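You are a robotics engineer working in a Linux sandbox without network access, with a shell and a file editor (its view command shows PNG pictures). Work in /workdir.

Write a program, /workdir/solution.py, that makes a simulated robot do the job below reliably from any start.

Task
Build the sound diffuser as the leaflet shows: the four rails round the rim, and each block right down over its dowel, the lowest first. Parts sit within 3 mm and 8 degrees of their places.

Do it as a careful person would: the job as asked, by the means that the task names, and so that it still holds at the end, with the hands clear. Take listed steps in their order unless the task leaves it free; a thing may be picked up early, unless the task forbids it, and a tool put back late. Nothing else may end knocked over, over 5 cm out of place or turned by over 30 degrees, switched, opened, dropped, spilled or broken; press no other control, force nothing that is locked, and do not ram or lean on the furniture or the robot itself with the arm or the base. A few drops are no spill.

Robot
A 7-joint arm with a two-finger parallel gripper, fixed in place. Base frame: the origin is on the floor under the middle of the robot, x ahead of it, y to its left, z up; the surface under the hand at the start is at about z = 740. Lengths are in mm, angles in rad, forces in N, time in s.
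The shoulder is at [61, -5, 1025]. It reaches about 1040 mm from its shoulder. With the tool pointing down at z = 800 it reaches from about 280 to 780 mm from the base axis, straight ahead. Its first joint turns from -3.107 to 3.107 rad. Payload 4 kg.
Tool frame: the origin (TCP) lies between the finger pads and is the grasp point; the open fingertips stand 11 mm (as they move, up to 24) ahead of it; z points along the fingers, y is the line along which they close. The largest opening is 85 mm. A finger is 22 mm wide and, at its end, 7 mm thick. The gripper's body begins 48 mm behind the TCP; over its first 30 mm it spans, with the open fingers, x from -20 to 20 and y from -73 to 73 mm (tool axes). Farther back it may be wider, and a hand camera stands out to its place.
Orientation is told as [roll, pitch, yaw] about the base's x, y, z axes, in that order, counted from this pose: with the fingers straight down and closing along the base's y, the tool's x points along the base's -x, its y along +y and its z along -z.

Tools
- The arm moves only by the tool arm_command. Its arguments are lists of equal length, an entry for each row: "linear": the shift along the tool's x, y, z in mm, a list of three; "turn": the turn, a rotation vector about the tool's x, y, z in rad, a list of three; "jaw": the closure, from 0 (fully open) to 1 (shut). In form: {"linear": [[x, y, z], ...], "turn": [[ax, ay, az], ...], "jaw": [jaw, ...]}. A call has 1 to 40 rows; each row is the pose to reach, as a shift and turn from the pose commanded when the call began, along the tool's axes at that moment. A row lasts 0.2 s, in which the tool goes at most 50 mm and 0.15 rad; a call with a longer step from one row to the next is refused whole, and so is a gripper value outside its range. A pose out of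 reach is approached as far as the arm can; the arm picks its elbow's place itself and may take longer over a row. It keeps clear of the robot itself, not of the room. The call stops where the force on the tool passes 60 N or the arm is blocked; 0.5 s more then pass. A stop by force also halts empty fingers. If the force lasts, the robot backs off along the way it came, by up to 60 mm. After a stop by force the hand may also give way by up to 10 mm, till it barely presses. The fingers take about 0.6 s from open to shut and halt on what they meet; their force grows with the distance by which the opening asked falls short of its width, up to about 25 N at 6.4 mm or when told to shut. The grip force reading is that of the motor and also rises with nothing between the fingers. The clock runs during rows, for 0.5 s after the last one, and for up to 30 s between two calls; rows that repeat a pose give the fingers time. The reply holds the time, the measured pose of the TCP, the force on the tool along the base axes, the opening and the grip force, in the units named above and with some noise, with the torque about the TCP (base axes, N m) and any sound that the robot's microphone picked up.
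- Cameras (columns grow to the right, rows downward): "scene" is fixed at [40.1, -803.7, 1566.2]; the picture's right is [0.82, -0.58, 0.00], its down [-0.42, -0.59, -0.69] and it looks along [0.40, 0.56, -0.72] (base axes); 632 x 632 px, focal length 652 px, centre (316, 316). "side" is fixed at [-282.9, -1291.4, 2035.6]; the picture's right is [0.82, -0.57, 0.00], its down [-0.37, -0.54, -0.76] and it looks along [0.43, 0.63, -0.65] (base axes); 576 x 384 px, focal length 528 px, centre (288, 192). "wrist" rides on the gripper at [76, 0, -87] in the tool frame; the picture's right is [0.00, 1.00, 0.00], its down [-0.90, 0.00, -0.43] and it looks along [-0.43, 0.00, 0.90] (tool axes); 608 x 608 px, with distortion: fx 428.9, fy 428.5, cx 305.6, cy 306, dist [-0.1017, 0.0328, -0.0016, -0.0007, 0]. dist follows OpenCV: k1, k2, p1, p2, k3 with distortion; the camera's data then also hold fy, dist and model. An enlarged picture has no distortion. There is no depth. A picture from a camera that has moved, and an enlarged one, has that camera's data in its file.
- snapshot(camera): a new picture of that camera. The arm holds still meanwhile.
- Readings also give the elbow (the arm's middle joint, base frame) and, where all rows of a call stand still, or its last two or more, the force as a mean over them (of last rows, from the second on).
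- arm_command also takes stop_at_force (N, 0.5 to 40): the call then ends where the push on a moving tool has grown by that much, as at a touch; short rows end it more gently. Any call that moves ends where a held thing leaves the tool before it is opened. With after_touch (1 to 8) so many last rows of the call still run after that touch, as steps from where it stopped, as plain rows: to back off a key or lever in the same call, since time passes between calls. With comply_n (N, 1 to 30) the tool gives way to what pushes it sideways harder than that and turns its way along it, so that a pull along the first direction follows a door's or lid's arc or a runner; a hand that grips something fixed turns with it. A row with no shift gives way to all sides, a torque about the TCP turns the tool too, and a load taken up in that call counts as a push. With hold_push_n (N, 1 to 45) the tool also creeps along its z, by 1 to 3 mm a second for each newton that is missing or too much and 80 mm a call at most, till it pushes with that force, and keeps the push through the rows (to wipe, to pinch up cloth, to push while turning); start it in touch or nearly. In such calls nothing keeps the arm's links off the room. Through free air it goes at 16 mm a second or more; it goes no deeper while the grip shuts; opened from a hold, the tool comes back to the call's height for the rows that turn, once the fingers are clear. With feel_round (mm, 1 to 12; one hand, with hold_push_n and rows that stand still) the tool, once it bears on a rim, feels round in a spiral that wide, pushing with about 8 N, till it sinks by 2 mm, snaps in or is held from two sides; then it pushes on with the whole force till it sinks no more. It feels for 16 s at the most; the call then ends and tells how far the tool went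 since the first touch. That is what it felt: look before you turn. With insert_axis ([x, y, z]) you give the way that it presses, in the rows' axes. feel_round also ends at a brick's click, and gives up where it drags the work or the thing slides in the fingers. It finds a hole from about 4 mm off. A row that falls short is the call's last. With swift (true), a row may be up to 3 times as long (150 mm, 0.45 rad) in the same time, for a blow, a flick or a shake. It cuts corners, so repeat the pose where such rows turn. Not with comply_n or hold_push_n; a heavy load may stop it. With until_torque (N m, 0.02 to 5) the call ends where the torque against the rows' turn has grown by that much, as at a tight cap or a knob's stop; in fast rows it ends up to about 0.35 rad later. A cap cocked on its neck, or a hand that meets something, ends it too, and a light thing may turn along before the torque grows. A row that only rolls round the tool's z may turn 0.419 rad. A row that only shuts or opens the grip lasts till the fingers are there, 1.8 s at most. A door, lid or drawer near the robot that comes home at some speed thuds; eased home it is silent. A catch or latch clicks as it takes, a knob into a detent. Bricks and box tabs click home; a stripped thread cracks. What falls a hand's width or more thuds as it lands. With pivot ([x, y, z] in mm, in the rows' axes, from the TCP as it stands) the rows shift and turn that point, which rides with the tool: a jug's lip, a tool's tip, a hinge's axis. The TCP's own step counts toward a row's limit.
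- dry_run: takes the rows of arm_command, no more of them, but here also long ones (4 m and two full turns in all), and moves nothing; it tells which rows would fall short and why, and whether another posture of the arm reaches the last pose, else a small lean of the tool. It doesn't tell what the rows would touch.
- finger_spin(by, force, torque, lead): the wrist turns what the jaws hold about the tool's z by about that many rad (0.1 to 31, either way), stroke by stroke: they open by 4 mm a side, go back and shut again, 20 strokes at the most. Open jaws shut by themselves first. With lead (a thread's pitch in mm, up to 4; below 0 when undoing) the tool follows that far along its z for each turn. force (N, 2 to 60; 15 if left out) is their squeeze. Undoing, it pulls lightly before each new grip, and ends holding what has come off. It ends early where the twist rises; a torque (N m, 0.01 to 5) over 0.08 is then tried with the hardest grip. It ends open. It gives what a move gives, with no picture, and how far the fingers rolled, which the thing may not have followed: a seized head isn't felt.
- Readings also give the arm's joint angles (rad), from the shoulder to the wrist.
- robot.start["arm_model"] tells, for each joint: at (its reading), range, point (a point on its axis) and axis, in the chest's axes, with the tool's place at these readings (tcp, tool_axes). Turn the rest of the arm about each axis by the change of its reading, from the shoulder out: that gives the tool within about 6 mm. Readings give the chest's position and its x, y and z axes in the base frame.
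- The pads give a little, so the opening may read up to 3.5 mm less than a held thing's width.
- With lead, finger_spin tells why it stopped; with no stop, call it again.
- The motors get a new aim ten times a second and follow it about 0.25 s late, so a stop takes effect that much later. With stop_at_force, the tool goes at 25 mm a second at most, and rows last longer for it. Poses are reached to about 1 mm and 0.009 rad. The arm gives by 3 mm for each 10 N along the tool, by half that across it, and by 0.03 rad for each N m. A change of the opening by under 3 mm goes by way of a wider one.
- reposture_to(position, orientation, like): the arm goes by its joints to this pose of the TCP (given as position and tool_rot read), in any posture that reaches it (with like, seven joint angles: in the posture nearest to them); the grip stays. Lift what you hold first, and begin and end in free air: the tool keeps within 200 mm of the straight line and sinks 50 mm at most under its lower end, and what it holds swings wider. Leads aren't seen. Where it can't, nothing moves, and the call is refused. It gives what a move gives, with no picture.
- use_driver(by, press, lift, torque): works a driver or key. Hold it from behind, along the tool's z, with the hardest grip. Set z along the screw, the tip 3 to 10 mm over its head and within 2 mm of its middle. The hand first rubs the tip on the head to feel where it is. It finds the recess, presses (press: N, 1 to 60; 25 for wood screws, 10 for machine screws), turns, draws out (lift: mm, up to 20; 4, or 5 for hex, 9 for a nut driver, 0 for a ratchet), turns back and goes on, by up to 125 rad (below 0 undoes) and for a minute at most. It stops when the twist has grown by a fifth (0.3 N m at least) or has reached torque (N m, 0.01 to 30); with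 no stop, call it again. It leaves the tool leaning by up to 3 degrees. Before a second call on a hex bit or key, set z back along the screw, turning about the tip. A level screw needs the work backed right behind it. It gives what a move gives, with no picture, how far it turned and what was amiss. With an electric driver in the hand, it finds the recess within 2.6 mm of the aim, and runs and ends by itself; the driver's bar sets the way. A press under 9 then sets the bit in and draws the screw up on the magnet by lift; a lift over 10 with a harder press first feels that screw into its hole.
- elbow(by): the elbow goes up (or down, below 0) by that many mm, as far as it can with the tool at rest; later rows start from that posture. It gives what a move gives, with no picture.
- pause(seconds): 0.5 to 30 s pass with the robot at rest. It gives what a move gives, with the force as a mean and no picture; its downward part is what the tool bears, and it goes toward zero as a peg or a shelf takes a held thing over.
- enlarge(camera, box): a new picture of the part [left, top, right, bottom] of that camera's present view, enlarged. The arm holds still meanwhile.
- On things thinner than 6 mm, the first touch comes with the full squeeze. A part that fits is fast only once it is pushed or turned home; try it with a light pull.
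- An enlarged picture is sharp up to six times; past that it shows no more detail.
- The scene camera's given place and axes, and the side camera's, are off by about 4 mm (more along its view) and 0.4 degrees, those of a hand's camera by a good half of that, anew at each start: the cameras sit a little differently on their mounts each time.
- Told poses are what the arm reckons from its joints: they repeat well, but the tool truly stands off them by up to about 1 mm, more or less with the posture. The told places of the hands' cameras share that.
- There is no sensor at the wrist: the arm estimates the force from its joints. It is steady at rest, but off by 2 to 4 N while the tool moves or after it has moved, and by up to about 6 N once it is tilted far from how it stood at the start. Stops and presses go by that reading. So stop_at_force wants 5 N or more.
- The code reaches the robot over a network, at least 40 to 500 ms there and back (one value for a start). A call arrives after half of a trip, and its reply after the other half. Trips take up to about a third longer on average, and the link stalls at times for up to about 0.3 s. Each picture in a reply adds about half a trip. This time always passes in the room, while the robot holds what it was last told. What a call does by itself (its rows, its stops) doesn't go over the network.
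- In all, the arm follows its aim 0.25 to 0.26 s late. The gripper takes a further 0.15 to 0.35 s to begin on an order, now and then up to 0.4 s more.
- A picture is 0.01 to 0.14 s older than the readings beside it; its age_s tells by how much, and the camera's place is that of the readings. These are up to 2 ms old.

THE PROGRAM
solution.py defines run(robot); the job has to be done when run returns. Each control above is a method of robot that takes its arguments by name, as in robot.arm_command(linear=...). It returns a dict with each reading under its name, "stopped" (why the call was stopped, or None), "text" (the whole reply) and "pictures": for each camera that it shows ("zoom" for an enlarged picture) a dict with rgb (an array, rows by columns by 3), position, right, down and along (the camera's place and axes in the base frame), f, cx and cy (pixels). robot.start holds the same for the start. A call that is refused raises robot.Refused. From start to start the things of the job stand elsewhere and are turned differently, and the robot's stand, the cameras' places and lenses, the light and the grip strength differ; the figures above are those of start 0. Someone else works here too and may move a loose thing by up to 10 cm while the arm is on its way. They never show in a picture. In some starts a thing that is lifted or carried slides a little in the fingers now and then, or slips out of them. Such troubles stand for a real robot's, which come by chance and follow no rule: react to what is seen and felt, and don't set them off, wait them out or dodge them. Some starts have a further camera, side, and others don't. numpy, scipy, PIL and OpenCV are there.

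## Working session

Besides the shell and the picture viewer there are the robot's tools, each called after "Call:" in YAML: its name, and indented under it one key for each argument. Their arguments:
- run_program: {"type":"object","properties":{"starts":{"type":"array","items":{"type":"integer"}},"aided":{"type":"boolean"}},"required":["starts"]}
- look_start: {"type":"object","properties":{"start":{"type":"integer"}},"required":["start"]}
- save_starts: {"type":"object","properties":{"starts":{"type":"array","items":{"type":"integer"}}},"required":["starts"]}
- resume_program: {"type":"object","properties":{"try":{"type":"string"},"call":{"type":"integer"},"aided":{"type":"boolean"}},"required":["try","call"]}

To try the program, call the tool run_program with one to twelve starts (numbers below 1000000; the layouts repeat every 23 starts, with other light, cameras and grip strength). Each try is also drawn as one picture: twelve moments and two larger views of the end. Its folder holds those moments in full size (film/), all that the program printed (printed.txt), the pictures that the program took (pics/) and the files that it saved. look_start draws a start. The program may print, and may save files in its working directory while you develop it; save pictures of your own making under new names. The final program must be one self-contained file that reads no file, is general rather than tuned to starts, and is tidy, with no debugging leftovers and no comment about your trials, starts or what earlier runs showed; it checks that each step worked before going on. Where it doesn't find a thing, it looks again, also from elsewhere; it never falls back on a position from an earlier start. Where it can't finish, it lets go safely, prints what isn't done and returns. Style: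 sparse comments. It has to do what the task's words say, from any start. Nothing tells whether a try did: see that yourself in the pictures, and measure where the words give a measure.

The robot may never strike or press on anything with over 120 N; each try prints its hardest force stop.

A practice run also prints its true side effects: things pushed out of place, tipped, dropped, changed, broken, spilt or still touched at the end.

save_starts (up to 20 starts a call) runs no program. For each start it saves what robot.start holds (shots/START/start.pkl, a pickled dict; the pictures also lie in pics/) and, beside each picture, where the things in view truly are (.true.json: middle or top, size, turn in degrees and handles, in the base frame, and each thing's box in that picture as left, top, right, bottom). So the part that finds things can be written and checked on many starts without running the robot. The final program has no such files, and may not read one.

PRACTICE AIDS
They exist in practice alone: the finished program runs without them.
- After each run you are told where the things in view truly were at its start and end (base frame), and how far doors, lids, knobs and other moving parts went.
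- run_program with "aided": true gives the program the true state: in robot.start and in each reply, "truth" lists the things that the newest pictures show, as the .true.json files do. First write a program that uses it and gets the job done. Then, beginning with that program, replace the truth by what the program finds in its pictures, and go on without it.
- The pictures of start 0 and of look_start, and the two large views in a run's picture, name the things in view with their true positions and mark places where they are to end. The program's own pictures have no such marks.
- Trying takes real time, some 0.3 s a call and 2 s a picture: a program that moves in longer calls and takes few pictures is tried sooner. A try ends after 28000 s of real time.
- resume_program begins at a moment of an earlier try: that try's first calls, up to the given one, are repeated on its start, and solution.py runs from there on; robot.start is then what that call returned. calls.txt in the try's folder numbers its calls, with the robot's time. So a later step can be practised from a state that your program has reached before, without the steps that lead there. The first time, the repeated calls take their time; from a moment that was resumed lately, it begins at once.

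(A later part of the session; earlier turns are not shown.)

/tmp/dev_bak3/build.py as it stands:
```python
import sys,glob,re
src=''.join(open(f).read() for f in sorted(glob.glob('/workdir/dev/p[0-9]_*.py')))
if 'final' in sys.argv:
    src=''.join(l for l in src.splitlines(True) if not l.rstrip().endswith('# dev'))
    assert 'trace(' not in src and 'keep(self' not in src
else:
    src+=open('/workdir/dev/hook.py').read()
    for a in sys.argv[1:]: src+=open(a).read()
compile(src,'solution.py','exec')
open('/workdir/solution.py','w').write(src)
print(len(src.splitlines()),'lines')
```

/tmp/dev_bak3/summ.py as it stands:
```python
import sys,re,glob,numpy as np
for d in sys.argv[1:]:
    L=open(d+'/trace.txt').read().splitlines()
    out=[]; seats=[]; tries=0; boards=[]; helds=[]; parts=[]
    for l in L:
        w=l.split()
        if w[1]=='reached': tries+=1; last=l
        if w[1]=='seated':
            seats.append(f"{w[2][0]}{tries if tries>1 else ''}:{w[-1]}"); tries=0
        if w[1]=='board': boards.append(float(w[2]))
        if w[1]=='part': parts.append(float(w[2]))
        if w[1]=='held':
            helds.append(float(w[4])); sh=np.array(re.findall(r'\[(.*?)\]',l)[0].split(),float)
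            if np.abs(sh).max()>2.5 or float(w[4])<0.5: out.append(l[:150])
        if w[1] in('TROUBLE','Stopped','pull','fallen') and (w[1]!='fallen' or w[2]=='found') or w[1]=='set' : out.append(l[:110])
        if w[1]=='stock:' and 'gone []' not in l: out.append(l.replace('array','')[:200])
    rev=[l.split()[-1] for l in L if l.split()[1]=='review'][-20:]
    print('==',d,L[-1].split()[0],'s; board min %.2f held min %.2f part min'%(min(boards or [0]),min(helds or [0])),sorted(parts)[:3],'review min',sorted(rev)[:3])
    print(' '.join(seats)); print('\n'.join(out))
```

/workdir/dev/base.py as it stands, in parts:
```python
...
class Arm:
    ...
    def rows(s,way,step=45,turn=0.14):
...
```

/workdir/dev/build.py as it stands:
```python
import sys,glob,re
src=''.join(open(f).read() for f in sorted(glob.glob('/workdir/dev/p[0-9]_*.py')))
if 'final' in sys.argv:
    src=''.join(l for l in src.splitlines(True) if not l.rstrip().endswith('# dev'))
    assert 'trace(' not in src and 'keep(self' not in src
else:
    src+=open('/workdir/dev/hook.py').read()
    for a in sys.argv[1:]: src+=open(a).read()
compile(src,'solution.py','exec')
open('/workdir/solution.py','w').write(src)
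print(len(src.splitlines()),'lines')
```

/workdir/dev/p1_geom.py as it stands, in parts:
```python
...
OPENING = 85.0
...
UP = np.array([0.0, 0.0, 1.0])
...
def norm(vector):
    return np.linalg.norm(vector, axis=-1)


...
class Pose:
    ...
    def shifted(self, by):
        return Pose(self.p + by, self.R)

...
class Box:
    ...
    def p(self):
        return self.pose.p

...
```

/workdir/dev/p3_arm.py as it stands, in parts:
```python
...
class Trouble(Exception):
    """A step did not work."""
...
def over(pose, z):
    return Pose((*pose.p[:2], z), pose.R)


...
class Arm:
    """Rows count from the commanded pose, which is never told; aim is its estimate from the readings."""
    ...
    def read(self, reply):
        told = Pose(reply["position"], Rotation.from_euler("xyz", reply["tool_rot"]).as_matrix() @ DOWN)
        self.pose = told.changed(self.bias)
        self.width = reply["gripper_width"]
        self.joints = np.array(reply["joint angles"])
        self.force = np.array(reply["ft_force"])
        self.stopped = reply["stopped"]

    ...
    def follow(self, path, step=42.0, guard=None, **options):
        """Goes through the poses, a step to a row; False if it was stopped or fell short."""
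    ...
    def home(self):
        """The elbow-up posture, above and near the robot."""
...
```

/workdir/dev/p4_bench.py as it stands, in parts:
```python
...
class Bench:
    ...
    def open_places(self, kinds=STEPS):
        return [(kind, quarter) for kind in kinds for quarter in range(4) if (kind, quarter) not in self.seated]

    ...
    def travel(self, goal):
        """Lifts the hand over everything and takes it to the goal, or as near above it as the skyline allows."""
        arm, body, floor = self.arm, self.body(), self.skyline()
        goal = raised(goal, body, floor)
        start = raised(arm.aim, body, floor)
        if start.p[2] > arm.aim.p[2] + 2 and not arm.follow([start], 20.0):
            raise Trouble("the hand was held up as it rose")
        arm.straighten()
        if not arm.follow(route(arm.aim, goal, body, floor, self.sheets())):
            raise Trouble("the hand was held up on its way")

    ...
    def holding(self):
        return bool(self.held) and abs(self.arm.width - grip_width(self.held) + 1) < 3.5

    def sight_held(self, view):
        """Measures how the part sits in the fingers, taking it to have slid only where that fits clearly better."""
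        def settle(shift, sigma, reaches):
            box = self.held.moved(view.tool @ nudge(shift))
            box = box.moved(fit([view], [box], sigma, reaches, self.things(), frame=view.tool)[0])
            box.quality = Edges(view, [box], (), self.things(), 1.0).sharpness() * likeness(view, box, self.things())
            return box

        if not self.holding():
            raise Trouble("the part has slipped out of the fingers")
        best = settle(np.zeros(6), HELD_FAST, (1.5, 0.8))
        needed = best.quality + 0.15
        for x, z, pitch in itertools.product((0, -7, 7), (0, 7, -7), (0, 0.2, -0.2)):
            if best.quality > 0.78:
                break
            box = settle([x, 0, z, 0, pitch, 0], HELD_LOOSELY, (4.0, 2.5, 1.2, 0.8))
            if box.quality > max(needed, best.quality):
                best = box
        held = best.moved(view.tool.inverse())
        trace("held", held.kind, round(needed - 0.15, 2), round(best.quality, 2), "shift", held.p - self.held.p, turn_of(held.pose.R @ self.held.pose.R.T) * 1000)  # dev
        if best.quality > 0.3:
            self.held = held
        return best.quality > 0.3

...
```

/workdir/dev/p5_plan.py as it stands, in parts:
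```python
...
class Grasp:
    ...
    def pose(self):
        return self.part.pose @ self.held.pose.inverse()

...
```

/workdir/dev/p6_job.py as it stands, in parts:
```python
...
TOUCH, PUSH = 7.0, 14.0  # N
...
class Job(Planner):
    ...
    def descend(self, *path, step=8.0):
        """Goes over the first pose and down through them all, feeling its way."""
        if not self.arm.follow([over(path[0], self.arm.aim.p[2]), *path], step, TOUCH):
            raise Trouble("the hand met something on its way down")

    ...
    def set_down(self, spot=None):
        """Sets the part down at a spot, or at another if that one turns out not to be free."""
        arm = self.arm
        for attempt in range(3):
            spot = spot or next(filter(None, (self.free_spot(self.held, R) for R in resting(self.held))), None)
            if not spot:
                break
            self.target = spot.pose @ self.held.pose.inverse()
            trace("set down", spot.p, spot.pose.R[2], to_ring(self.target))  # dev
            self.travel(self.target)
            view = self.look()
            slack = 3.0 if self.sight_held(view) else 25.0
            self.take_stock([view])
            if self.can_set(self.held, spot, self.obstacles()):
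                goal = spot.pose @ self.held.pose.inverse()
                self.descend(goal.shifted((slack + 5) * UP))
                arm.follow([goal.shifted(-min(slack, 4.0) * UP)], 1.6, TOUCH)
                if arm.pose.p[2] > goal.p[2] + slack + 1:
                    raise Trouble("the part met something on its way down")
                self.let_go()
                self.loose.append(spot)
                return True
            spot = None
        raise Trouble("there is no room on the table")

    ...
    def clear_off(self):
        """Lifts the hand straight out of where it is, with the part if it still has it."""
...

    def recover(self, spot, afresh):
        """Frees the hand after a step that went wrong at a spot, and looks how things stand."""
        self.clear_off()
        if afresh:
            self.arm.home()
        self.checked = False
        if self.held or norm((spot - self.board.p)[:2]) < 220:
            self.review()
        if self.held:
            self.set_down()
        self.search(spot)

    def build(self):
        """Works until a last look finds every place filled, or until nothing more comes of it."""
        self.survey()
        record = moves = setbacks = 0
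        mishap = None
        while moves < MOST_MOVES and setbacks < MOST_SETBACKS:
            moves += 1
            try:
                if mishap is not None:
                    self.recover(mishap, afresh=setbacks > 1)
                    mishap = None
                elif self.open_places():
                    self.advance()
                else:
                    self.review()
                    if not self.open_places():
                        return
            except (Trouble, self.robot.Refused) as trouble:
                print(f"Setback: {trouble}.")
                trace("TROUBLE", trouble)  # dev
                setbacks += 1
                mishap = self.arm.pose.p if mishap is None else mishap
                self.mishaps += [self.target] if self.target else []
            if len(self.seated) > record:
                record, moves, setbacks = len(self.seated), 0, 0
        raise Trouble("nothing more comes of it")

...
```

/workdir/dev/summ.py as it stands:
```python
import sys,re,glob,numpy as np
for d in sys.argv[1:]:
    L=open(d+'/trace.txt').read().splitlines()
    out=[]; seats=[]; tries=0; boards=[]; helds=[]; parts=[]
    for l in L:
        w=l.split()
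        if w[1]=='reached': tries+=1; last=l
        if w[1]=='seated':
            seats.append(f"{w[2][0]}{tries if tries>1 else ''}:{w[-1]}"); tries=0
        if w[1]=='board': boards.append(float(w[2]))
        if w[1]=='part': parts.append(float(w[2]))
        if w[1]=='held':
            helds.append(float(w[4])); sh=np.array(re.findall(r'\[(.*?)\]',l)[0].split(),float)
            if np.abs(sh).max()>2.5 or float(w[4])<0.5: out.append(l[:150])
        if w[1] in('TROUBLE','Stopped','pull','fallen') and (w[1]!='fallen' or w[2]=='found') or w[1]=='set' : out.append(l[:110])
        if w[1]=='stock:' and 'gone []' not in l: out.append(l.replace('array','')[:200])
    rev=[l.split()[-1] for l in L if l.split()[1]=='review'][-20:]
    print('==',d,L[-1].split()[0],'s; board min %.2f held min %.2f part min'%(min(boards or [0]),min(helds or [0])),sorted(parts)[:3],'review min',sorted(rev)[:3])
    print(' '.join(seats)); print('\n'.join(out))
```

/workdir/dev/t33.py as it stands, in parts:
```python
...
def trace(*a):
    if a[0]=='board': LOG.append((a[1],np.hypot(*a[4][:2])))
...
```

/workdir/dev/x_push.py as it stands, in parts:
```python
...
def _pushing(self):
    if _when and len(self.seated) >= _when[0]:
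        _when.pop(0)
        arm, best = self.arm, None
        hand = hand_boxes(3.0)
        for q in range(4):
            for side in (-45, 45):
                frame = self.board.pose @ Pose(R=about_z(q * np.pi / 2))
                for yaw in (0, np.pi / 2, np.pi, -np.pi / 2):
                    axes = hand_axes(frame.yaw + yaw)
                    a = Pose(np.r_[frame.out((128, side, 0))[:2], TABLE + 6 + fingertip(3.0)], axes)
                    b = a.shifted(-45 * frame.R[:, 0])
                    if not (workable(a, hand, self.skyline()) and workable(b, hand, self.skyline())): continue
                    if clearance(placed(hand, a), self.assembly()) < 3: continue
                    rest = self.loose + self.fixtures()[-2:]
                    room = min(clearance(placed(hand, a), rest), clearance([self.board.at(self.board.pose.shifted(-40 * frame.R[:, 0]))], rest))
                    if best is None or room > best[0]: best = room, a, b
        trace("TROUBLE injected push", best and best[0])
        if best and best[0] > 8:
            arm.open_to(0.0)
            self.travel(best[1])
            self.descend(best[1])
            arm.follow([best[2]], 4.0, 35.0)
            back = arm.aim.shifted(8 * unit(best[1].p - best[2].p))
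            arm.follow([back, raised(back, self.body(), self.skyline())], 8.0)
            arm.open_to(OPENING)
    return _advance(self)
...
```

View /workdir/runs/019_start47/film.png

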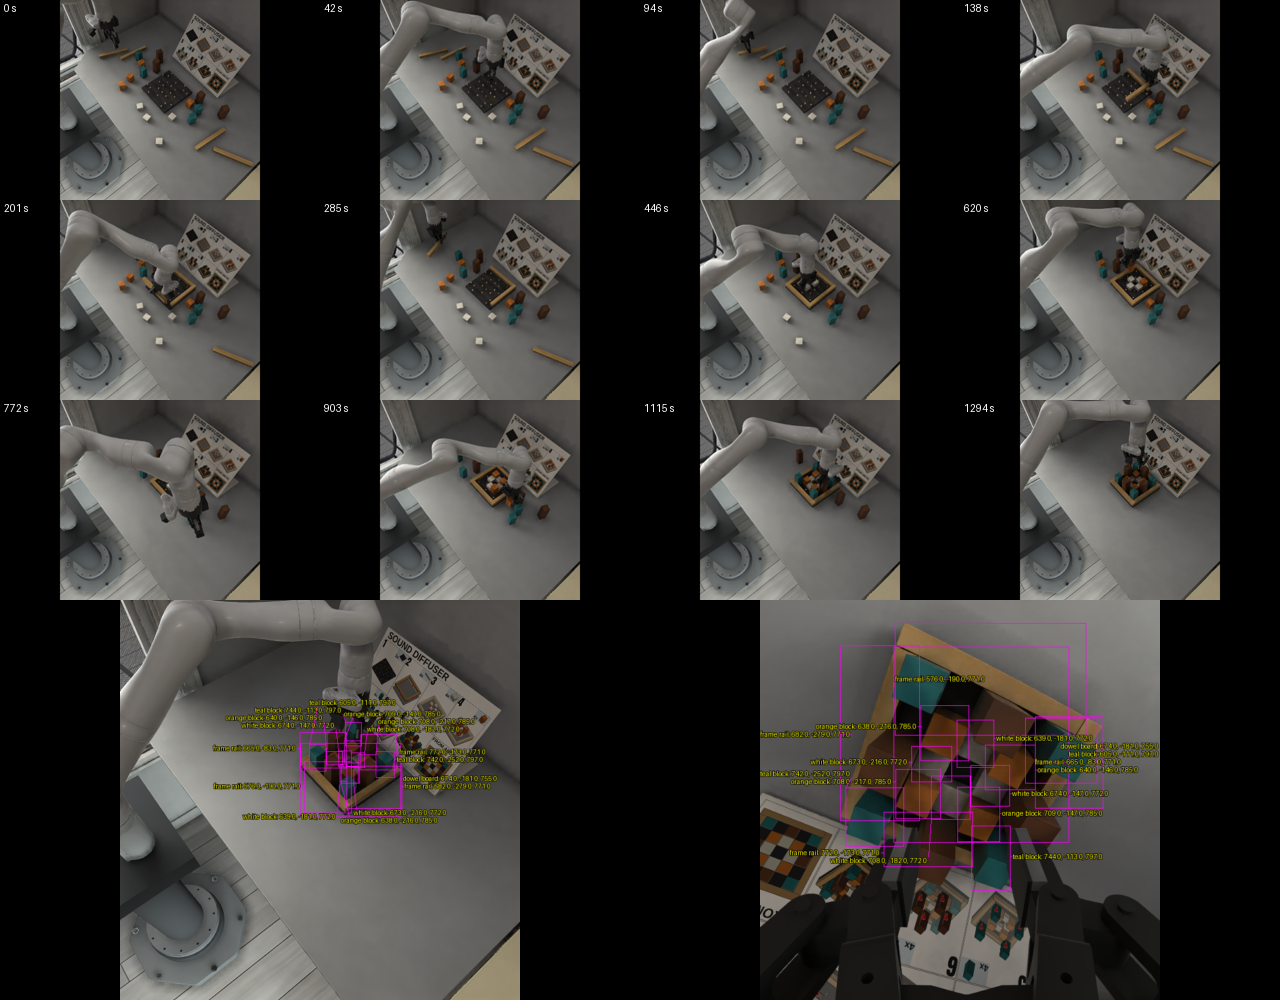

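```bash
cd /workdir; awk '$1>=674 && $1<=775' runs/019_start47/trace.txt | grep -v " review \| hole " | cut -c1-215 | head -50; echo; awk '$1>=190 && $1<=210' runs/019_start50/trace.txt | cut -c1-215; echo;  awk '$1>=362 && $1<=390' runs/019_start50/trace.txt | cut -c1-215
```

```text
  674 board 0.35 (6, 0) shift [ 4.65 -2.65  0.21] [  0.02  -0.12 -13.25]
  675 board 0.96 (0, 0) shift [-0.24  0.1  -0.9 ] [-0.67 -1.36 -0.83]
  675 board 0.98 (0, 0) shift [-0.21 -0.21  0.28] [-0.75 -1.5  -0.79]
  675 board 0.97 (0, 0) shift [0.47 0.25 0.24] [-0.4  -0.68  0.34]
  675 board 0.98 (0, 0) shift [ 0.05 -0.33 -0.32] [-0.75 -1.8  -0.31]
  675 board 0.96 (0, 0) shift [-0.26  0.25 -0.4 ] [-0.6  -0.51  0.92]
  675 board 0.98 (0, 0) shift [-0.27 -0.18  0.42] [ 0.05 -0.49 -0.45]
  676 board 0.97 (0, 0) shift [0.48 0.25 0.27] [-0.05  0.12 -0.3 ]
  676 board 0.98 (0, 0) shift [ 0.08 -0.31 -0.32] [-0.21 -0.98 -0.23]
  676 set down [532.77 216.53 765.  ] [0. 0. 1.] [520.18   0.43 794.01   3.14   0.     0.  ]
  684   elbow [-0.11  0.83  0.5   0.79 -0.37  1.58 -2.27]
  689   move 658.1 25 [559.08 182.36 917.9 ] miss [ 1.16 -0.16 -1.7 ] [-7.77 -2.75 -2.74] F [-0.5 -0.5 -0.3] 34.0 30.7 [ 0.3  0.6 -0.1  1.4  0.1  1.1 -0.3] {} 
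  691   move 659.5 4 [532.94 216.6  908.01] miss [-0.21  0.2   0.49] [ 1.86 -0.25 -1.89] F [-0.1 -1.3 -1.2] 34.0 31.1 [ 0.3  0.6 -0.2  1.4  0.2  1.1 -0.1] {} 
  692 picture 91
  693 held orange 0.76 0.76 shift [-0.06 -0.03  0.06] [0.45 3.06 1.32]
  700   move 666.2 15 [533.09 216.65 802.07] miss [-0.44  0.34 -0.28] [-3.89  1.34 -5.33] F [-0.7  0.6 -0.5] 34.0 30.5 [ 0.3  0.8 -0.2  1.5  0.2  0.8 -0.2] {'stop_at_force': 7.0} 
  702   move 668.1 7 [533.09 216.65 791.07] miss [-0.04  0.34  7.02] [-3.89  1.34 -5.33] F [-0.8 -0.5 -0.3] 34.0 31.0 [ 0.3  0.8 -0.2  1.5  0.2  0.8 -0.2] {'stop_at_force': 7.0} stopped in row 7: the force on the to
  702 TROUBLE the part met something on its way down
  703   move 669.2 3 [533.05 216.99 798.09] miss [0.1 0.  0. ] [0. 0. 0.] F [-0.7 -0.2 -0.7] 34.0 31.1 [ 0.3  0.8 -0.2  1.5  0.2  0.8 -0.2] {} 
  707   move 673.4 14 [533.11 216.99 908.17] miss [ 0.25 -0.9  -0.18] [ 2.66 -0.96  8.98] F [ 0.4  1.1 -0.7] 34.0 30.8 [ 0.3  0.6 -0.3  1.4  0.2  1.1 -0.1] {} 
  708   move 675.8 7 [ 423.88  166.11 1100.  ] miss [-0.32 -2.42 -0.01] [ 3.41 -4.26  3.85] F [-1.5 -0.6 -0.3] 0.0 25.7 [ 0.2  0.2 -0.3  1.4  0.1  1.5 -0. ] {} stopped in row 7: the held thing left the tool; the com
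  709   home [ 0.4   0.21 -0.03  1.45  0.    1.49 -0.04]
  712   move 682.9 25 [ 676.81 -139.45 1003.99] miss [-0.06  0.14  0.5 ] [ 3.46  0.72 -0.96] F [-1.1  0.  -0.7] 0.0 24.9 [-0.1  0.9  0.6  0.7 -0.4  1.7 -2.1] {} 
  714   move 684.9 3 [ 687.02 -177.97  996.02] miss [1.04 0.06 1.27] [-2.4  -1.63  1.64] F [0.7 0.7 0.1] 0.0 24.5 [-0.1  1.   0.6  0.5 -0.5  1.7 -2.3] {} 
  715 picture 92
  716   elbow [-0.17  0.94  0.43  0.55 -0.35  1.69 -2.34]
  719   move 689.9 15 [ 669.38 -170.28  996.02] miss [-0.02  0.26 -0.09] [ 0.57 -4.61 -2.44] F [-0.6  0.2 -0.3] 0.0 24.9 [-0.2  0.9  0.2  0.7 -0.1  1.6 -0.9] {} 
  720 picture 93
  723   move 694.3 18 [ 662.99 -192.33  996.02] miss [-0.26 -0.26  0.03] [-0.16 -0.34 -5.31] F [-0.3  0.1  0.6] 0.0 25.4 [-0.4  0.9 -0.2  0.7  0.1  1.6  0.9] {} 
  724 picture 94
  727   move 698.1 15 [ 682.   -195.26  996.02] miss [-0.18  0.38  0.14] [ 0.29 -1.25 -1.29] F [-0.6  0.3 -0.4] 0.0 25.1 [-0.4  1.  -0.4  0.5  0.3  1.7  2.4] {} 
  728 picture 95
  728 board 0.98 (0, 0) shift [ 0.08  0.5  -0.11] [ 0.3  -0.75  0.28]
  729 board 0.98 (0, 0) shift [-0.56  0.27  0.39] [ 0.31  0.71 -0.56]
  729 board 0.98 (0, 0) shift [ 0.26 -0.34 -0.25] [0.07 0.3  1.77]
  729 board 0.97 (0, 0) shift [ 0.04  0.18 -0.15] [-1.14  0.19 -1.21]
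  729 board 0.98 (0, 0) shift [ 0.26 -0.1   0.01] [ 0.44 -0.84 -0.01]
  729 board 0.98 (0, 0) shift [-0.56  0.27  0.39] [ 0.4   0.6  -0.53]
  729 board 0.98 (0, 0) shift [ 0.25 -0.34 -0.25] [0.13 0.24 1.74]
  729 board 0.97 (0, 0) shift [ 0.04  0.18 -0.15] [-1.09  0.12 -1.25]
  730 set down [532.6  216.92 765.  ] [0. 0. 1.] [519.75   0.43 794.07   0.79   0.01  -0.01]
  735   move 705.2 25 [610.16 111.08 935.73] miss [-0.22  0.64  1.34] [ 3.42 -0.08 -0.3 ] F [-1.3  0.  -0.8] 0.0 24.7 [ 0.3  0.7  0.2  1.2 -0.1  1.2 -0.7] {} 
  737   move 708.2 12 [532.46 216.61 908.07] miss [-0.62 -0.69  0.39] [ 2.05 -2.03  3.78] F [ 0.3 -0.6 -0.5] 0.0 25.1 [ 0.7  0.6  0.5  1.5 -0.3  1.1 -2.1] {} 
  738 picture 96
  738 TROUBLE the part has slipped out of the fingers
  739   move 709.6 3 [532.14 216.2  908.27] miss [-0.17 -0.3  -0.03] [ 1.62 -1.6   2.99] F [ 0.1 -0.4 -0.9] 0.0 25.1 [ 0.7  0.6  0.5  1.5 -0.3  1.1 -2.1] {} 
  740   move 710.4 1 [532.08 216.08 908.26] miss [-0.1  -0.18  0.08] [ 1.31 -1.3   2.41] F [ 0.5 -0.5 -1. ] 0.0 24.8 [ 0.7  0.6  0.5  1.5 -0.3  1.1 -2.1] {} 
  741   move 712.4 3 [532.04 216.02 908.29] miss [-0.07 -0.12  0.05] [ 1.06 -1.07 -3.03] F [-0.2 -0.6 -0.4] 85.2 0.0 [ 0.7  0.6  0.5  1.5 -0.3  1.1 -2.1] {} 
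  743   move 714.4 7 [ 423.75  166.39 1100.  ] miss [ 0.33  0.21 -0.06] [ 3.44  0.31 -2.48] F [ 0.2  0.6 -0.8] 85.2 0.0 [ 0.8  0.2  0.5  1.5 -0.1  1.5 -2.2] {} 
  744   home [ 0.45  0.21  0.03  1.45 -0.01  1.49 -2.21]

  190   move 161.5 3 [579.65 -54.31 878.05] miss [-0.48 -0.25 -1.32] [ 0.51 -0.45 -0.54] F [ 0.7  0.2 -1.2] 84.8 0.0 [ 0.3  0.7  0.7  1.5 -0.5  1.1  0.5] {} 
  190   elbow [ 0.02  0.67  0.22  1.49 -0.15  1.01  0.19]
  193   move 169.4 25 [ 541.25 -289.82  877.94] miss [ 0.42  0.56 -0.51] [-0.29 -0.85  0.14] F [ 2.1  0.8 -2.2] 84.8 0.1 [-0.1  0.9  0.9  1.3 -0.7  1.2 -1.9] {} 
  194   move 170.8 3 [ 533.13 -308.96  877.93] miss [ 0.04 -0.21 -0.1 ] [-2.28 -0.46  2.4 ] F [ 1.7  0.6 -1.1] 84.8 0.1 [-0.1  0.9  0.9  1.3 -0.7  1.3 -2.1] {} 
  195 picture 27
  195 part 0.98
  196   move 173.5 3 [ 533.16 -309.02  877.91] miss [0.22 0.19 0.24] [-1.48 -0.3   3.56] F [ 0.5  0.  -0.5] 36.0 0.0 [-0.1  0.9  0.9  1.3 -0.7  1.3 -2.1] {} 
  199   move 177.8 12 [ 532.5  -308.95  797.12] miss [-0.02 -0.28 -0.17] [-2.28  1.52  0.31] F [-0.2 -0.9 -1.6] 36.0 0.1 [-0.1  1.   0.9  1.4 -0.8  1.1 -2. ] {'stop_at_force': 7.0} 
  200 picture 28
  200 part 0.97
  201   move 180.9 9 [ 532.23 -308.87  772.82] miss [0.25 0.36 0.26] [-2.25 -0.65  2.2 ] F [-1.4  0.6 -2.9] 36.0 0.1 [-0.1  1.   0.9  1.4 -0.8  1.1 -2. ] {'stop_at_force': 7.0} 
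  204   move 182.7 3 [ 532.31 -308.75  772.91] miss [0.17 0.24 0.07] [-1.78 -0.51  1.74] F [-0.9  0.2 -3.2] 20.1 26.8 [-0.1  1.   0.9  1.4 -0.8  1.1 -2. ] {} 
  206   move 184.5 5 [ 532.36 -308.68  797.93] miss [ 0.22 -0.33  0.75] [-1.44 -0.41  1.41] F [ 0.3 -1.4 -1.4] 0.0 21.1 [-0.1  1.   0.9  1.4 -0.8  1.1 -2. ] {} 
  206 TROUBLE the part did not come up in the fingers
  207   move 185.4 3 [ 532.43 -308.78  798.15] miss [ 0.25 -0.24 -0.27] [-1.17 -0.34  1.15] F [ 0.7  0.1 -0.6] 0.0 21.7 [-0.1  1.   0.9  1.4 -0.8  1.1 -2. ] {} stopped in row 1: the held thing left the tool; the com
  208   move 188.4 11 [ 532.68 -309.01  878.26] miss [-0.2   0.7   0.42] [0. 0. 0.] F [ 0.6  0.6 -2.8] 0.0 22.0 [-0.1  0.9  0.9  1.3 -0.7  1.3 -2.1] {} 
  209   move 190.5 3 [ 532.57 -308.62  878.49] miss [-0.19 -0.09 -0.02] [0. 0. 0.] F [ 0.5  0.6 -2.3] 85.1 0.1 [-0.1  0.9  0.9  1.3 -0.7  1.3 -2.1] {} 
  210   elbow [-0.43  0.75  0.28  1.32 -0.21  1.1  -2.4 ]

  362   move 352.8 13 [ 427.12 -272.55  876.43] miss [-0.83  0.15  0.08] [-2.89 -5.31  4.38] F [-0.8 -0.6 -0.9] 85.1 0.2 [-0.4  0.6  0.4  1.7 -0.3  0.9 -0.2] {} 
  363 picture 51
  363 part 0.97
  364   move 355.5 3 [ 426.49 -272.39  876.48] miss [ 0.02  0.23 -0.08] [-1.87 -3.02 -5.42] F [ 0.9 -0.3 -1.1] 50.5 0.0 [-0.4  0.6  0.4  1.7 -0.3  0.9 -0.2] {} 
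  366   move 359.6 11 [ 426.66 -272.28  798.09] miss [ 0.15  0.43 -0.5 ] [-0.54 -3.08 -4.87] F [0.4 0.7 0.4] 50.5 0.0 [-0.4  0.7  0.4  1.8 -0.4  0.7 -0.2] {'stop_at_force': 7.0} 
  368 picture 52
  368 part 0.98
  369   move 362.8 9 [ 426.47 -272.2   772.34] miss [ 0.34 -0.06 -0.3 ] [ 1.22 -0.1  -0.67] F [-0.6 -0.5 -2.6] 50.5 0.0 [-0.4  0.7  0.3  1.8 -0.4  0.6 -0.2] {'stop_at_force': 7.0} 
  371   move 364.6 3 [ 426.59 -272.22  772.23] miss [ 0.12 -0.14 -0.1 ] [ 1.01 -0.08 -0.56] F [-0.7 -0.5 -2. ] 34.0 26.5 [-0.4  0.7  0.3  1.8 -0.4  0.6 -0.2] {} 
  373   move 366.4 5 [ 426.62 -272.26  797.2 ] miss [0.48 0.11 0.13] [ 0.85 -0.07 -0.47] F [-1.  -0.8 -0.7] 34.0 26.9 [-0.4  0.7  0.4  1.8 -0.4  0.7 -0.2] {} 
  373 seat white 2 [456.52   0.1  792.36   4.57  -0.    -0.  ]
  375   move 368.2 5 [ 426.77 -272.23  886.35] miss [-0.26 -0.33 -0.01] [ 0.71 -0.06 -0.39] F [ 0.   0.4 -0.7] 34.0 27.5 [-0.4  0.5  0.4  1.7 -0.3  0.9 -0.3] {} 
  380   move 374.1 25 [514.15  46.46 886.37] miss [ 0.45  0.28 -0.23] [-3.01 -1.87  1.04] F [-0.4 -0.4 -0.9] 34.0 26.6 [-0.1  0.5 -0.3  1.7  0.2  0.9  1.3] {} 
  382 picture 53
  382 held white 0.9 0.9 shift [-0.24  0.04 -0.39] [ 0.84  1.34 -0.21]
  382 board 0.98 (0, 0) shift [ 0.02 -0.07 -0.39] [-1.   -3.07 -0.07]
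  384   move 376.9 11 [514.06  46.68 811.58] miss [-0.68 -0.07 49.06] [-2.73  2.15  0.18] F [ 1.9  0.2 -0.4] 0.0 18.8 [-0.1  0.6 -0.3  1.7  0.2  0.8  1.2] {'stop_at_force': 7.0} stopped in row 6: the held thing left
  384 TROUBLE the hand met something on its way down
  385   move 378.2 3 [513.39  46.61 860.64] miss [0.2 0.1 0.1] [0. 0. 0.] F [ 1.   0.2 -1. ] 0.0 18.6 [-0.1  0.6 -0.3  1.7  0.2  0.8  1.2] {} 
  386   move 379.7 3 [513.49  46.66 878.32] miss [-0.3  -0.25  0.02] [0. 0. 0.] F [ 1.3 -0.1 -1.3] 0.0 17.9 [-0.1  0.6 -0.3  1.7  0.2  0.9  1.2] {} 
  387   move 381.9 3 [513.37  46.56 878.33] miss [ 0.11 -0.25  0.51] [0. 0. 0.] F [ 0.1 -1.7 -2.6] 85.1 0.0 [-0.1  0.6 -0.3  1.7  0.2  0.9  1.2] {} 
  388   move 384.8 11 [523.85  61.96 983.98] miss [ 0.33 -0.45 -0.04] [ 1.78 -2.52 -2.58] F [-1.6  1.7 -1.9] 85.1 0.0 [-0.3  0.5 -0.6  1.5  0.3  1.2  2.2] {} 
  390 picture 54
```

```bash
cd /workdir; python3 - <<'E'
def sub(f,a,b):
    s=open(f).read(); assert s.count(a)==1,(f,a,s.count(a)); open(f,'w').write(s.replace(a,b))
sub('dev/p6_job.py','''                self.descend(goal.shifted((slack + 5) * UP))
                arm.follow([goal.shifted(-min(slack, 4.0) * UP)], 1.6, TOUCH)
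                if arm.pose.p[2] > goal.p[2] + slack + 1:
                    raise Trouble("the part met something on its way down")
''','''                if arm.follow([over(goal, arm.aim.p[2]), goal.shifted((slack + 5) * UP)], 8.0, TOUCH):
                    arm.follow([goal.shifted(-min(slack, 4.0) * UP)], 1.6, TOUCH)
                if arm.pose.p[2] > goal.p[2] + max(slack, 16.0) or not self.holding():
                    raise Trouble("the part did not get down to the table")
''')
sub('dev/p6_job.py','"the hand met something on its way down"','"the hand was stopped on its way down"')
sub('dev/p6_job.py','''        if afresh:
            self.arm.home()
        self.checked = False
''','''        if setbacks > (2 if self.held else 1):
            self.arm.home()
            self.clear_off()
        self.checked = False
''')
sub('dev/p6_job.py','def recover(self, spot, afresh):','def recover(self, spot, setbacks):')
sub('dev/p6_job.py','self.recover(mishap, afresh=setbacks > 1)','self.recover(mishap, setbacks)')
sub('dev/p4_bench.py','itertools.product((0, -7, 7), (0, 7, -7), (0, 0.2, -0.2))','itertools.product((0, -7, 7), (0, 7, 15, -7), (0, 0.2, -0.2))')
sub('dev/p4_bench.py','"the hand was held up as it rose"','"the hand was stopped as it rose"')
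sub('dev/p4_bench.py','"the hand was held up on its way"','"the hand was stopped on its way"')
E
cat > dev/x_drop2.py <<'E'

import os as _os
_LIMIT = 4300
_seed = int(_os.getcwd().split("start")[-1].split("/")[0]) if "start" in _os.getcwd() else int(_tm.time())
_rng = np.random.default_rng(_seed)
# kind, how many of it are seated, phase (0 travel, 1 first descent, 2 way in), share
_todo = [(kind, int(n), int(_rng.choice([0, 1, 1, 2])), float(_rng.uniform(0.1, 0.8)))
         for kind in STEPS for n in sorted(_rng.choice(4, 1 if kind == "rail" else 2, replace=False))]
_state = {"job": None, "phase": None}
_send, _seat = Arm.send, Job.seat
def _seating(self):
    _state["job"] = self
    try: return _seat(self)
    finally: _state["job"] = None
def _dropping(self, rows, options):
    job = _state["job"]
    if job and job.held and _todo and len(rows) > 5:
        kind, n, phase, share = _todo[0]
        now = {TOUCH: 1, PUSH: 2}.get(options.get("stop_at_force"), 0 if norm((rows[-1].p - self.aim.p)[:2]) > 60 else -1)
        if STEPS.index(job.held.kind) > STEPS.index(kind): _todo.pop(0)
        elif job.held.kind == kind and 4 - len(job.open_places([kind])) >= n and now >= phase:
            _todo.pop(0)
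            if now == 0: share = 0.72 + 0.3 * share
            k = max(1, int(share * len(rows)))
            if now == 0:
                _send(self, rows[:max(1, k - 4)], options)
                self.jaw = 1 - (self.width + 8) / OPENING
                _send(self, rows[max(1, k - 4):k + 1], {})
            else:
                _send(self, rows[:k], options)
                self.jaw = 1 - (self.width + 6) / OPENING
            _send(self, [self.aim] * 3, {})
            trace("TROUBLE injected", kind, now, round(share, 2), self.pose.p)
            if now: _send(self, [self.aim.shifted(k * 8 * UP) for k in range(1, 6)], {})
            self.jaw = 1.0
            _send(self, [self.aim] * 3, {})
            return False
    return _send(self, rows, options)
Arm.send, Job.seat = _dropping, _seating
E
python3 dev/build.py dev/x_drop2.py
```

```text
2046 lines
```

Call:
run_program:
  starts: [49,52]

```text
start 49: the program ran to its end; ended at 1908 s after 905 calls; force stops 2, the hardest at 60 N; side effects: none; picture: runs/020_start49/film.png
truly, at the start (base frame, mm): dowel board middle [634.0, -115.0, 755.0], turned -91.0 degrees; frame rail middle [739.0, -563.0, 751.0], turned 4.0 degrees; frame rail middle [605.0, -505.0, 751.0], turned -1.0 degrees; frame rail middle [680.0, 234.0, 751.0], turned 3.0 degrees; frame rail middle [490.0, 322.0, 751.0], turned 7.0 degrees; white block middle [479.0, -175.0, 752.0], turned -88.0 degrees; white block middle [578.0, -310.0, 752.0], turned -55.0 degrees; white block middle [430.0, 11.0, 752.0], turned -112.0 degrees; white block middle [535.0, -423.0, 752.0], turned -44.0 degrees; orange block middle [440.0, 113.0, 765.0], turned -51.0 degrees; orange block middle [694.0, -294.0, 765.0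], turned -44.0 degrees; orange block middle [559.0, 121.0, 765.0], turned -67.0 degrees; orange block middle [543.0, 201.0, 765.0], turned -69.0 degrees; teal block middle [666.0, -359.0, 777.0], turned -102.0 degrees; teal block middle [639.0, 46.0, 777.0], turned -114.0 degrees; teal block middle [613.0, -442.0, 777.0], turned -85.0 degrees
truly, at the end (base frame, mm): dowel board middle [634.0, -115.0, 755.0], turned -91.0 degrees; frame rail middle [536.0, -124.0, 771.0], turned -91.0 degrees; frame rail middle [625.0, -17.0, 771.0], turned 179.0 degrees; frame rail middle [643.0, -213.0, 771.0], turned -1.0 degrees; frame rail middle [732.0, -106.0, 771.0], turned 89.0 degrees; white block middle [633.0, -150.0, 772.0], turned 179.0 degrees; white block middle [599.0, -115.0, 772.0], turned -92.0 degrees; white block middle [668.0, -116.0, 772.0], turned -91.0 degrees; white block middle [634.0, -80.0, 772.0], turned 89.0 degrees; orange block middle [599.0, -80.0, 785.0], turned -90.0 degrees; orange block middle [598.0, -149.0, 785.0], turned 180.0 degrees; orange block middle [668.0, -150.0, 785.0], turned -91.0 degrees; orange block middle [670.0, -80.0, 785.0], turned -5.0 degrees; teal block middle [564.0, -44.0, 797.0], turned -91.0 degrees; teal block middle [704.0, -46.0, 797.0], turned -1.0 degrees; teal block middle [563.0, -184.0, 797.0], turned -1.0 degrees
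Setback: the hand was stopped on its way down.
Setback: the hand was stopped on its way down.
Setback: the hand was stopped on its way down.
Setback: the hand was stopped on its way.
Setback: the hand was stopped on its way down.
Setback: the hand was stopped on its way down.
Setback: the hand was stopped on its way.
Setback: the part did not come up in the fingers.
Setback: the hand was stopped on its way down.
Setback: no white part can be found.
Setback: no white part can be found.
Setback: the hand was stopped on its way.
Setback: the hand was stopped on its way.
Stopped: nothing more comes of it.
Not seated: 2 x white, 2 x brown.

start 52: the program ran to its end; ended at 773 s after 318 calls; force stops 0; side effects: none; picture: runs/020_start52/film.png
truly, at the start (base frame, mm): dowel board middle [613.0, -131.0, 755.0], turned -88.0 degrees; frame rail middle [502.0, -633.0, 751.0], turned -136.0 degrees; frame rail middle [702.0, -540.0, 751.0], turned 0.0 degrees; frame rail middle [534.0, 256.0, 751.0], turned 3.0 degrees; frame rail middle [504.0, 310.0, 751.0], turned 8.0 degrees; white block middle [443.0, -291.0, 752.0], turned -82.0 degrees; white block middle [582.0, -357.0, 752.0], turned -109.0 degrees; white block middle [450.0, -88.0, 752.0], turned 26.0 degrees; white block middle [439.0, -381.0, 752.0], turned -71.0 degrees; orange block middle [597.0, 172.0, 765.0], turned -93.0 degrees; orange block middle [601.0, -280.0, 765.0], turned -97.0 degrees; orange block middle [650.0, 72.0, 765.0], turned -101.0 degrees; orange block middle [474.0, 50.0, 765.0], turned 55.0 degrees; teal block middle [638.0, -362.0, 777.0], turned -89.0 degrees; teal block middle [556.0, 41.0, 777.0], turned -51.0 degrees; teal block middle [625.0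, -453.0, 777.0], turned -111.0 degrees
truly, at the end (base frame, mm): dowel board middle [613.0, -131.0, 755.0], turned -88.0 degrees; frame rail middle [602.0, -2.0, 751.0], turned 177.0 degrees; frame rail middle [515.0, -144.0, 771.0], turned 92.0 degrees; frame rail middle [711.0, -118.0, 771.0], turned 92.0 degrees; frame rail middle [625.0, -228.0, 771.0], turned 2.0 degrees; white block middle [443.0, -291.0, 752.0], turned -82.0 degrees; white block middle [582.0, -357.0, 752.0], turned -109.0 degrees; white block middle [443.0, -538.0, 752.0], turned -144.0 degrees; white block middle [439.0, -381.0, 752.0], turned -71.0 degrees; orange block middle [597.0, 172.0, 765.0], turned -93.0 degrees; orange block middle [601.0, -280.0, 765.0], turned -97.0 degrees; orange block middle [439.0, -452.0, 765.0], turned 175.0 degrees; orange block middle [508.0, -327.0, 765.0], turned 144.0 degrees; teal block middle [638.0, -362.0, 777.0], turned -89.0 degrees; teal block middle [613.0, 294.0, 777.0], turned 73.0 degrees; teal block middle [625.0, -453.0, 777.0], turned -111.0 degrees
Setback: the hand was stopped on its way down.
Setback: no rail part can be taken.
Setback: no rail part can be taken.
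Setback: no rail part can be taken.
Setback: no rail part can be taken.
Stopped: nothing more comes of it.
Not seated: 1 x rail, 4 x white, 4 x orange, 4 x teal, 4 x brown.
```

```bash
cd /workdir; python3 dev/summ.py runs/020_start49 runs/020_start52; cat dev/show.py
```

```text
== runs/020_start49 2282 s; board min 0.82 held min 0.51 part min [0.42, 0.51, 0.57] review min ['0.0', '0.01', '0.27']
r:0.73 r:0.92 r:0.91 w:0.89 w:0.76 o:0.87 o:0.79 o:0.8 t:0.76 t:0.8 t:0.88 t:0.85 b:0.65 b:0.68
  113 TROUBLE injected rail 1 0.52 [732.4  -80.47 857.35]
  116 TROUBLE the hand was stopped on its way down
  321 set down [601.43 312.22 751.  ] [0. 0. 1.] [565.64   0.63 772.47   2.24  -0.48  -0.39]
  455 TROUBLE injected white 1 0.56 [ 667.27 -114.33  846.19]
  457 TROUBLE the hand was stopped on its way down
  538 held white 0.27 0.92 shift [ 0.69  0.07 11.22] [-1.95 39.4   1.95]
  543 TROUBLE injected white 1 0.64 [ 598.92 -114.66  851.98]
  546 TROUBLE the hand was stopped on its way down
  765 TROUBLE injected orange 0 0.77 [ 653.28 -116.49  908.68]
  767 TROUBLE the hand was stopped on its way
  892 TROUBLE injected orange 1 0.72 [669.67 -78.19 870.  ]
  894 TROUBLE the hand was stopped on its way down
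 1030 set down [529.72 223.08 765.  ] [0. 0. 1.] [520.17   0.47 786.19   1.55  -0.78   0.02]
 1166 TROUBLE injected teal 1 0.6 [ 702.91 -186.42  915.14]
 1168 TROUBLE the hand was stopped on its way down
 1216 fallen found teal [ 695.96 -187.64  801.87] [-0.09  0.19  0.98]
 1239 set down [488.24 294.97 777.5 ] [0. 0. 1.] [520.     0.6  815.34   5.5   -0.     0.  ]
 1386 TROUBLE injected teal 0 0.87 [ 562.7  -180.95  928.36]
 1387 TROUBLE the hand was stopped on its way
 1449 TROUBLE the part did not come up in the fingers
 1733 TROUBLE injected brown 1 0.65 [633.8  -45.66 941.22]
 1735 TROUBLE the hand was stopped on its way down
 1930 TROUBLE no white part can be found
 2062 fallen found brown [633.48 -88.   816.37] [-0.71 -0.7   0.04]
 2088 TROUBLE no white part can be found
 2264 TROUBLE the hand was stopped on its way
 2281 TROUBLE the hand was stopped on its way
 2281 Stopped nothing more comes of it
== runs/020_start52 840 s; board min 0.92 held min 0.70 part min [0.78, 0.79, 0.81] review min ['0.1', '0.78', '0.9']
r:0.91 r:0.91 r:0.97
  242 pull [ 500.53 -633.34  751.  ] [ 480.07 -618.13  751.  ] [791.07  -0.87 772.49   3.14  -0.    -0.27] [74
  299 stock: gone [('rail', ([ 480., -618.,  751.]), 0.24)] come [('rail', ([ 487., -621.,  751.]), 0.89, ([0., 0., 1.]))]
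  325 set down [519.57 243.31 751.  ] [0. 0. 1.] [524.03   0.49 774.23   0.78  -0.27   0.27]
  394 TROUBLE injected rail 1 0.5 [623.99 -29.71 864.83]
  398 TROUBLE the hand was stopped on its way down
  450 stock: gone [('brown', ([659.,  16., 790.]), 0.29)] come [('brown', ([659.,  23., 790.]), 0.73, ([0., 0., 1.])), ('rail', ([601.,  -1., 751.]), 0.88, ([ 0.,  0., -1.]))]
  478 set down [498.44 279.6  790.  ] [0. 0. 1.] [520.     0.57 840.34   0.79   0.     0.  ]
  520 set down [612.14 292.87 777.5 ] [0. 0. 1.] [625.     0.49 815.34   3.93   0.     0.  ]
  566 set down [ 442.67 -537.74  752.5 ] [0. 0. 1.] [660.    -0.95 769.34   1.57   0.     0.  ]
  622 set down [ 523.45 -469.91  790.  ] [0. 0. 1.] [658.79  -0.79 840.24   3.93   0.09  -0.08]
  669 set down [ 507.7  -328.01  765.  ] [0. 0. 1.] [555.    -0.63 790.34   4.71   0.     0.  ]
  714 set down [ 439.4  -451.83  765.  ] [0. 0. 1.] [590.    -0.87 790.34   3.93   0.     0.  ]
  742 TROUBLE no rail part can be taken
  777 TROUBLE no rail part can be taken
  807 TROUBLE no rail part can be taken
  837 TROUBLE no rail part can be taken
  837 Stopped nothing more comes of it
exec(open('/workdir/dev/lib.py').read())
# show.py start run idx... : picture with the model known at the NEXT picture's time (held, seated, board)
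d=rundir(sys.argv[1],sys.argv[2] if sys.argv[2]!='-' else None); K=kept(d); ims=[]
raw='raw' in sys.argv
for i in [int(a) for a in sys.argv[3:] if a.lstrip('-').isdigit()]:
    b,v=restore(K[i]); n,_=restore(dict(K[min(i+1,len(K)-1)] if i>=0 else K[i],picture=None))
    im=v.rgb.astype(np.uint8).copy()
    if not raw:
        im=draw(v,n.loose+n.assembly(),(0,255,0),im)
        h=n.held if (n.held and b.held) else b.held
        if h: im=draw(v,[h.moved(v.tool)],(255,0,255),im)
    cv2.putText(im,str(i),(5,25),0,.8,(255,255,0),2); ims.append(im)
sheet(ims,'/workdir/view/m1.png',3 if len(ims)!=4 else 2,608 if len(ims)<=6 else 480)
```

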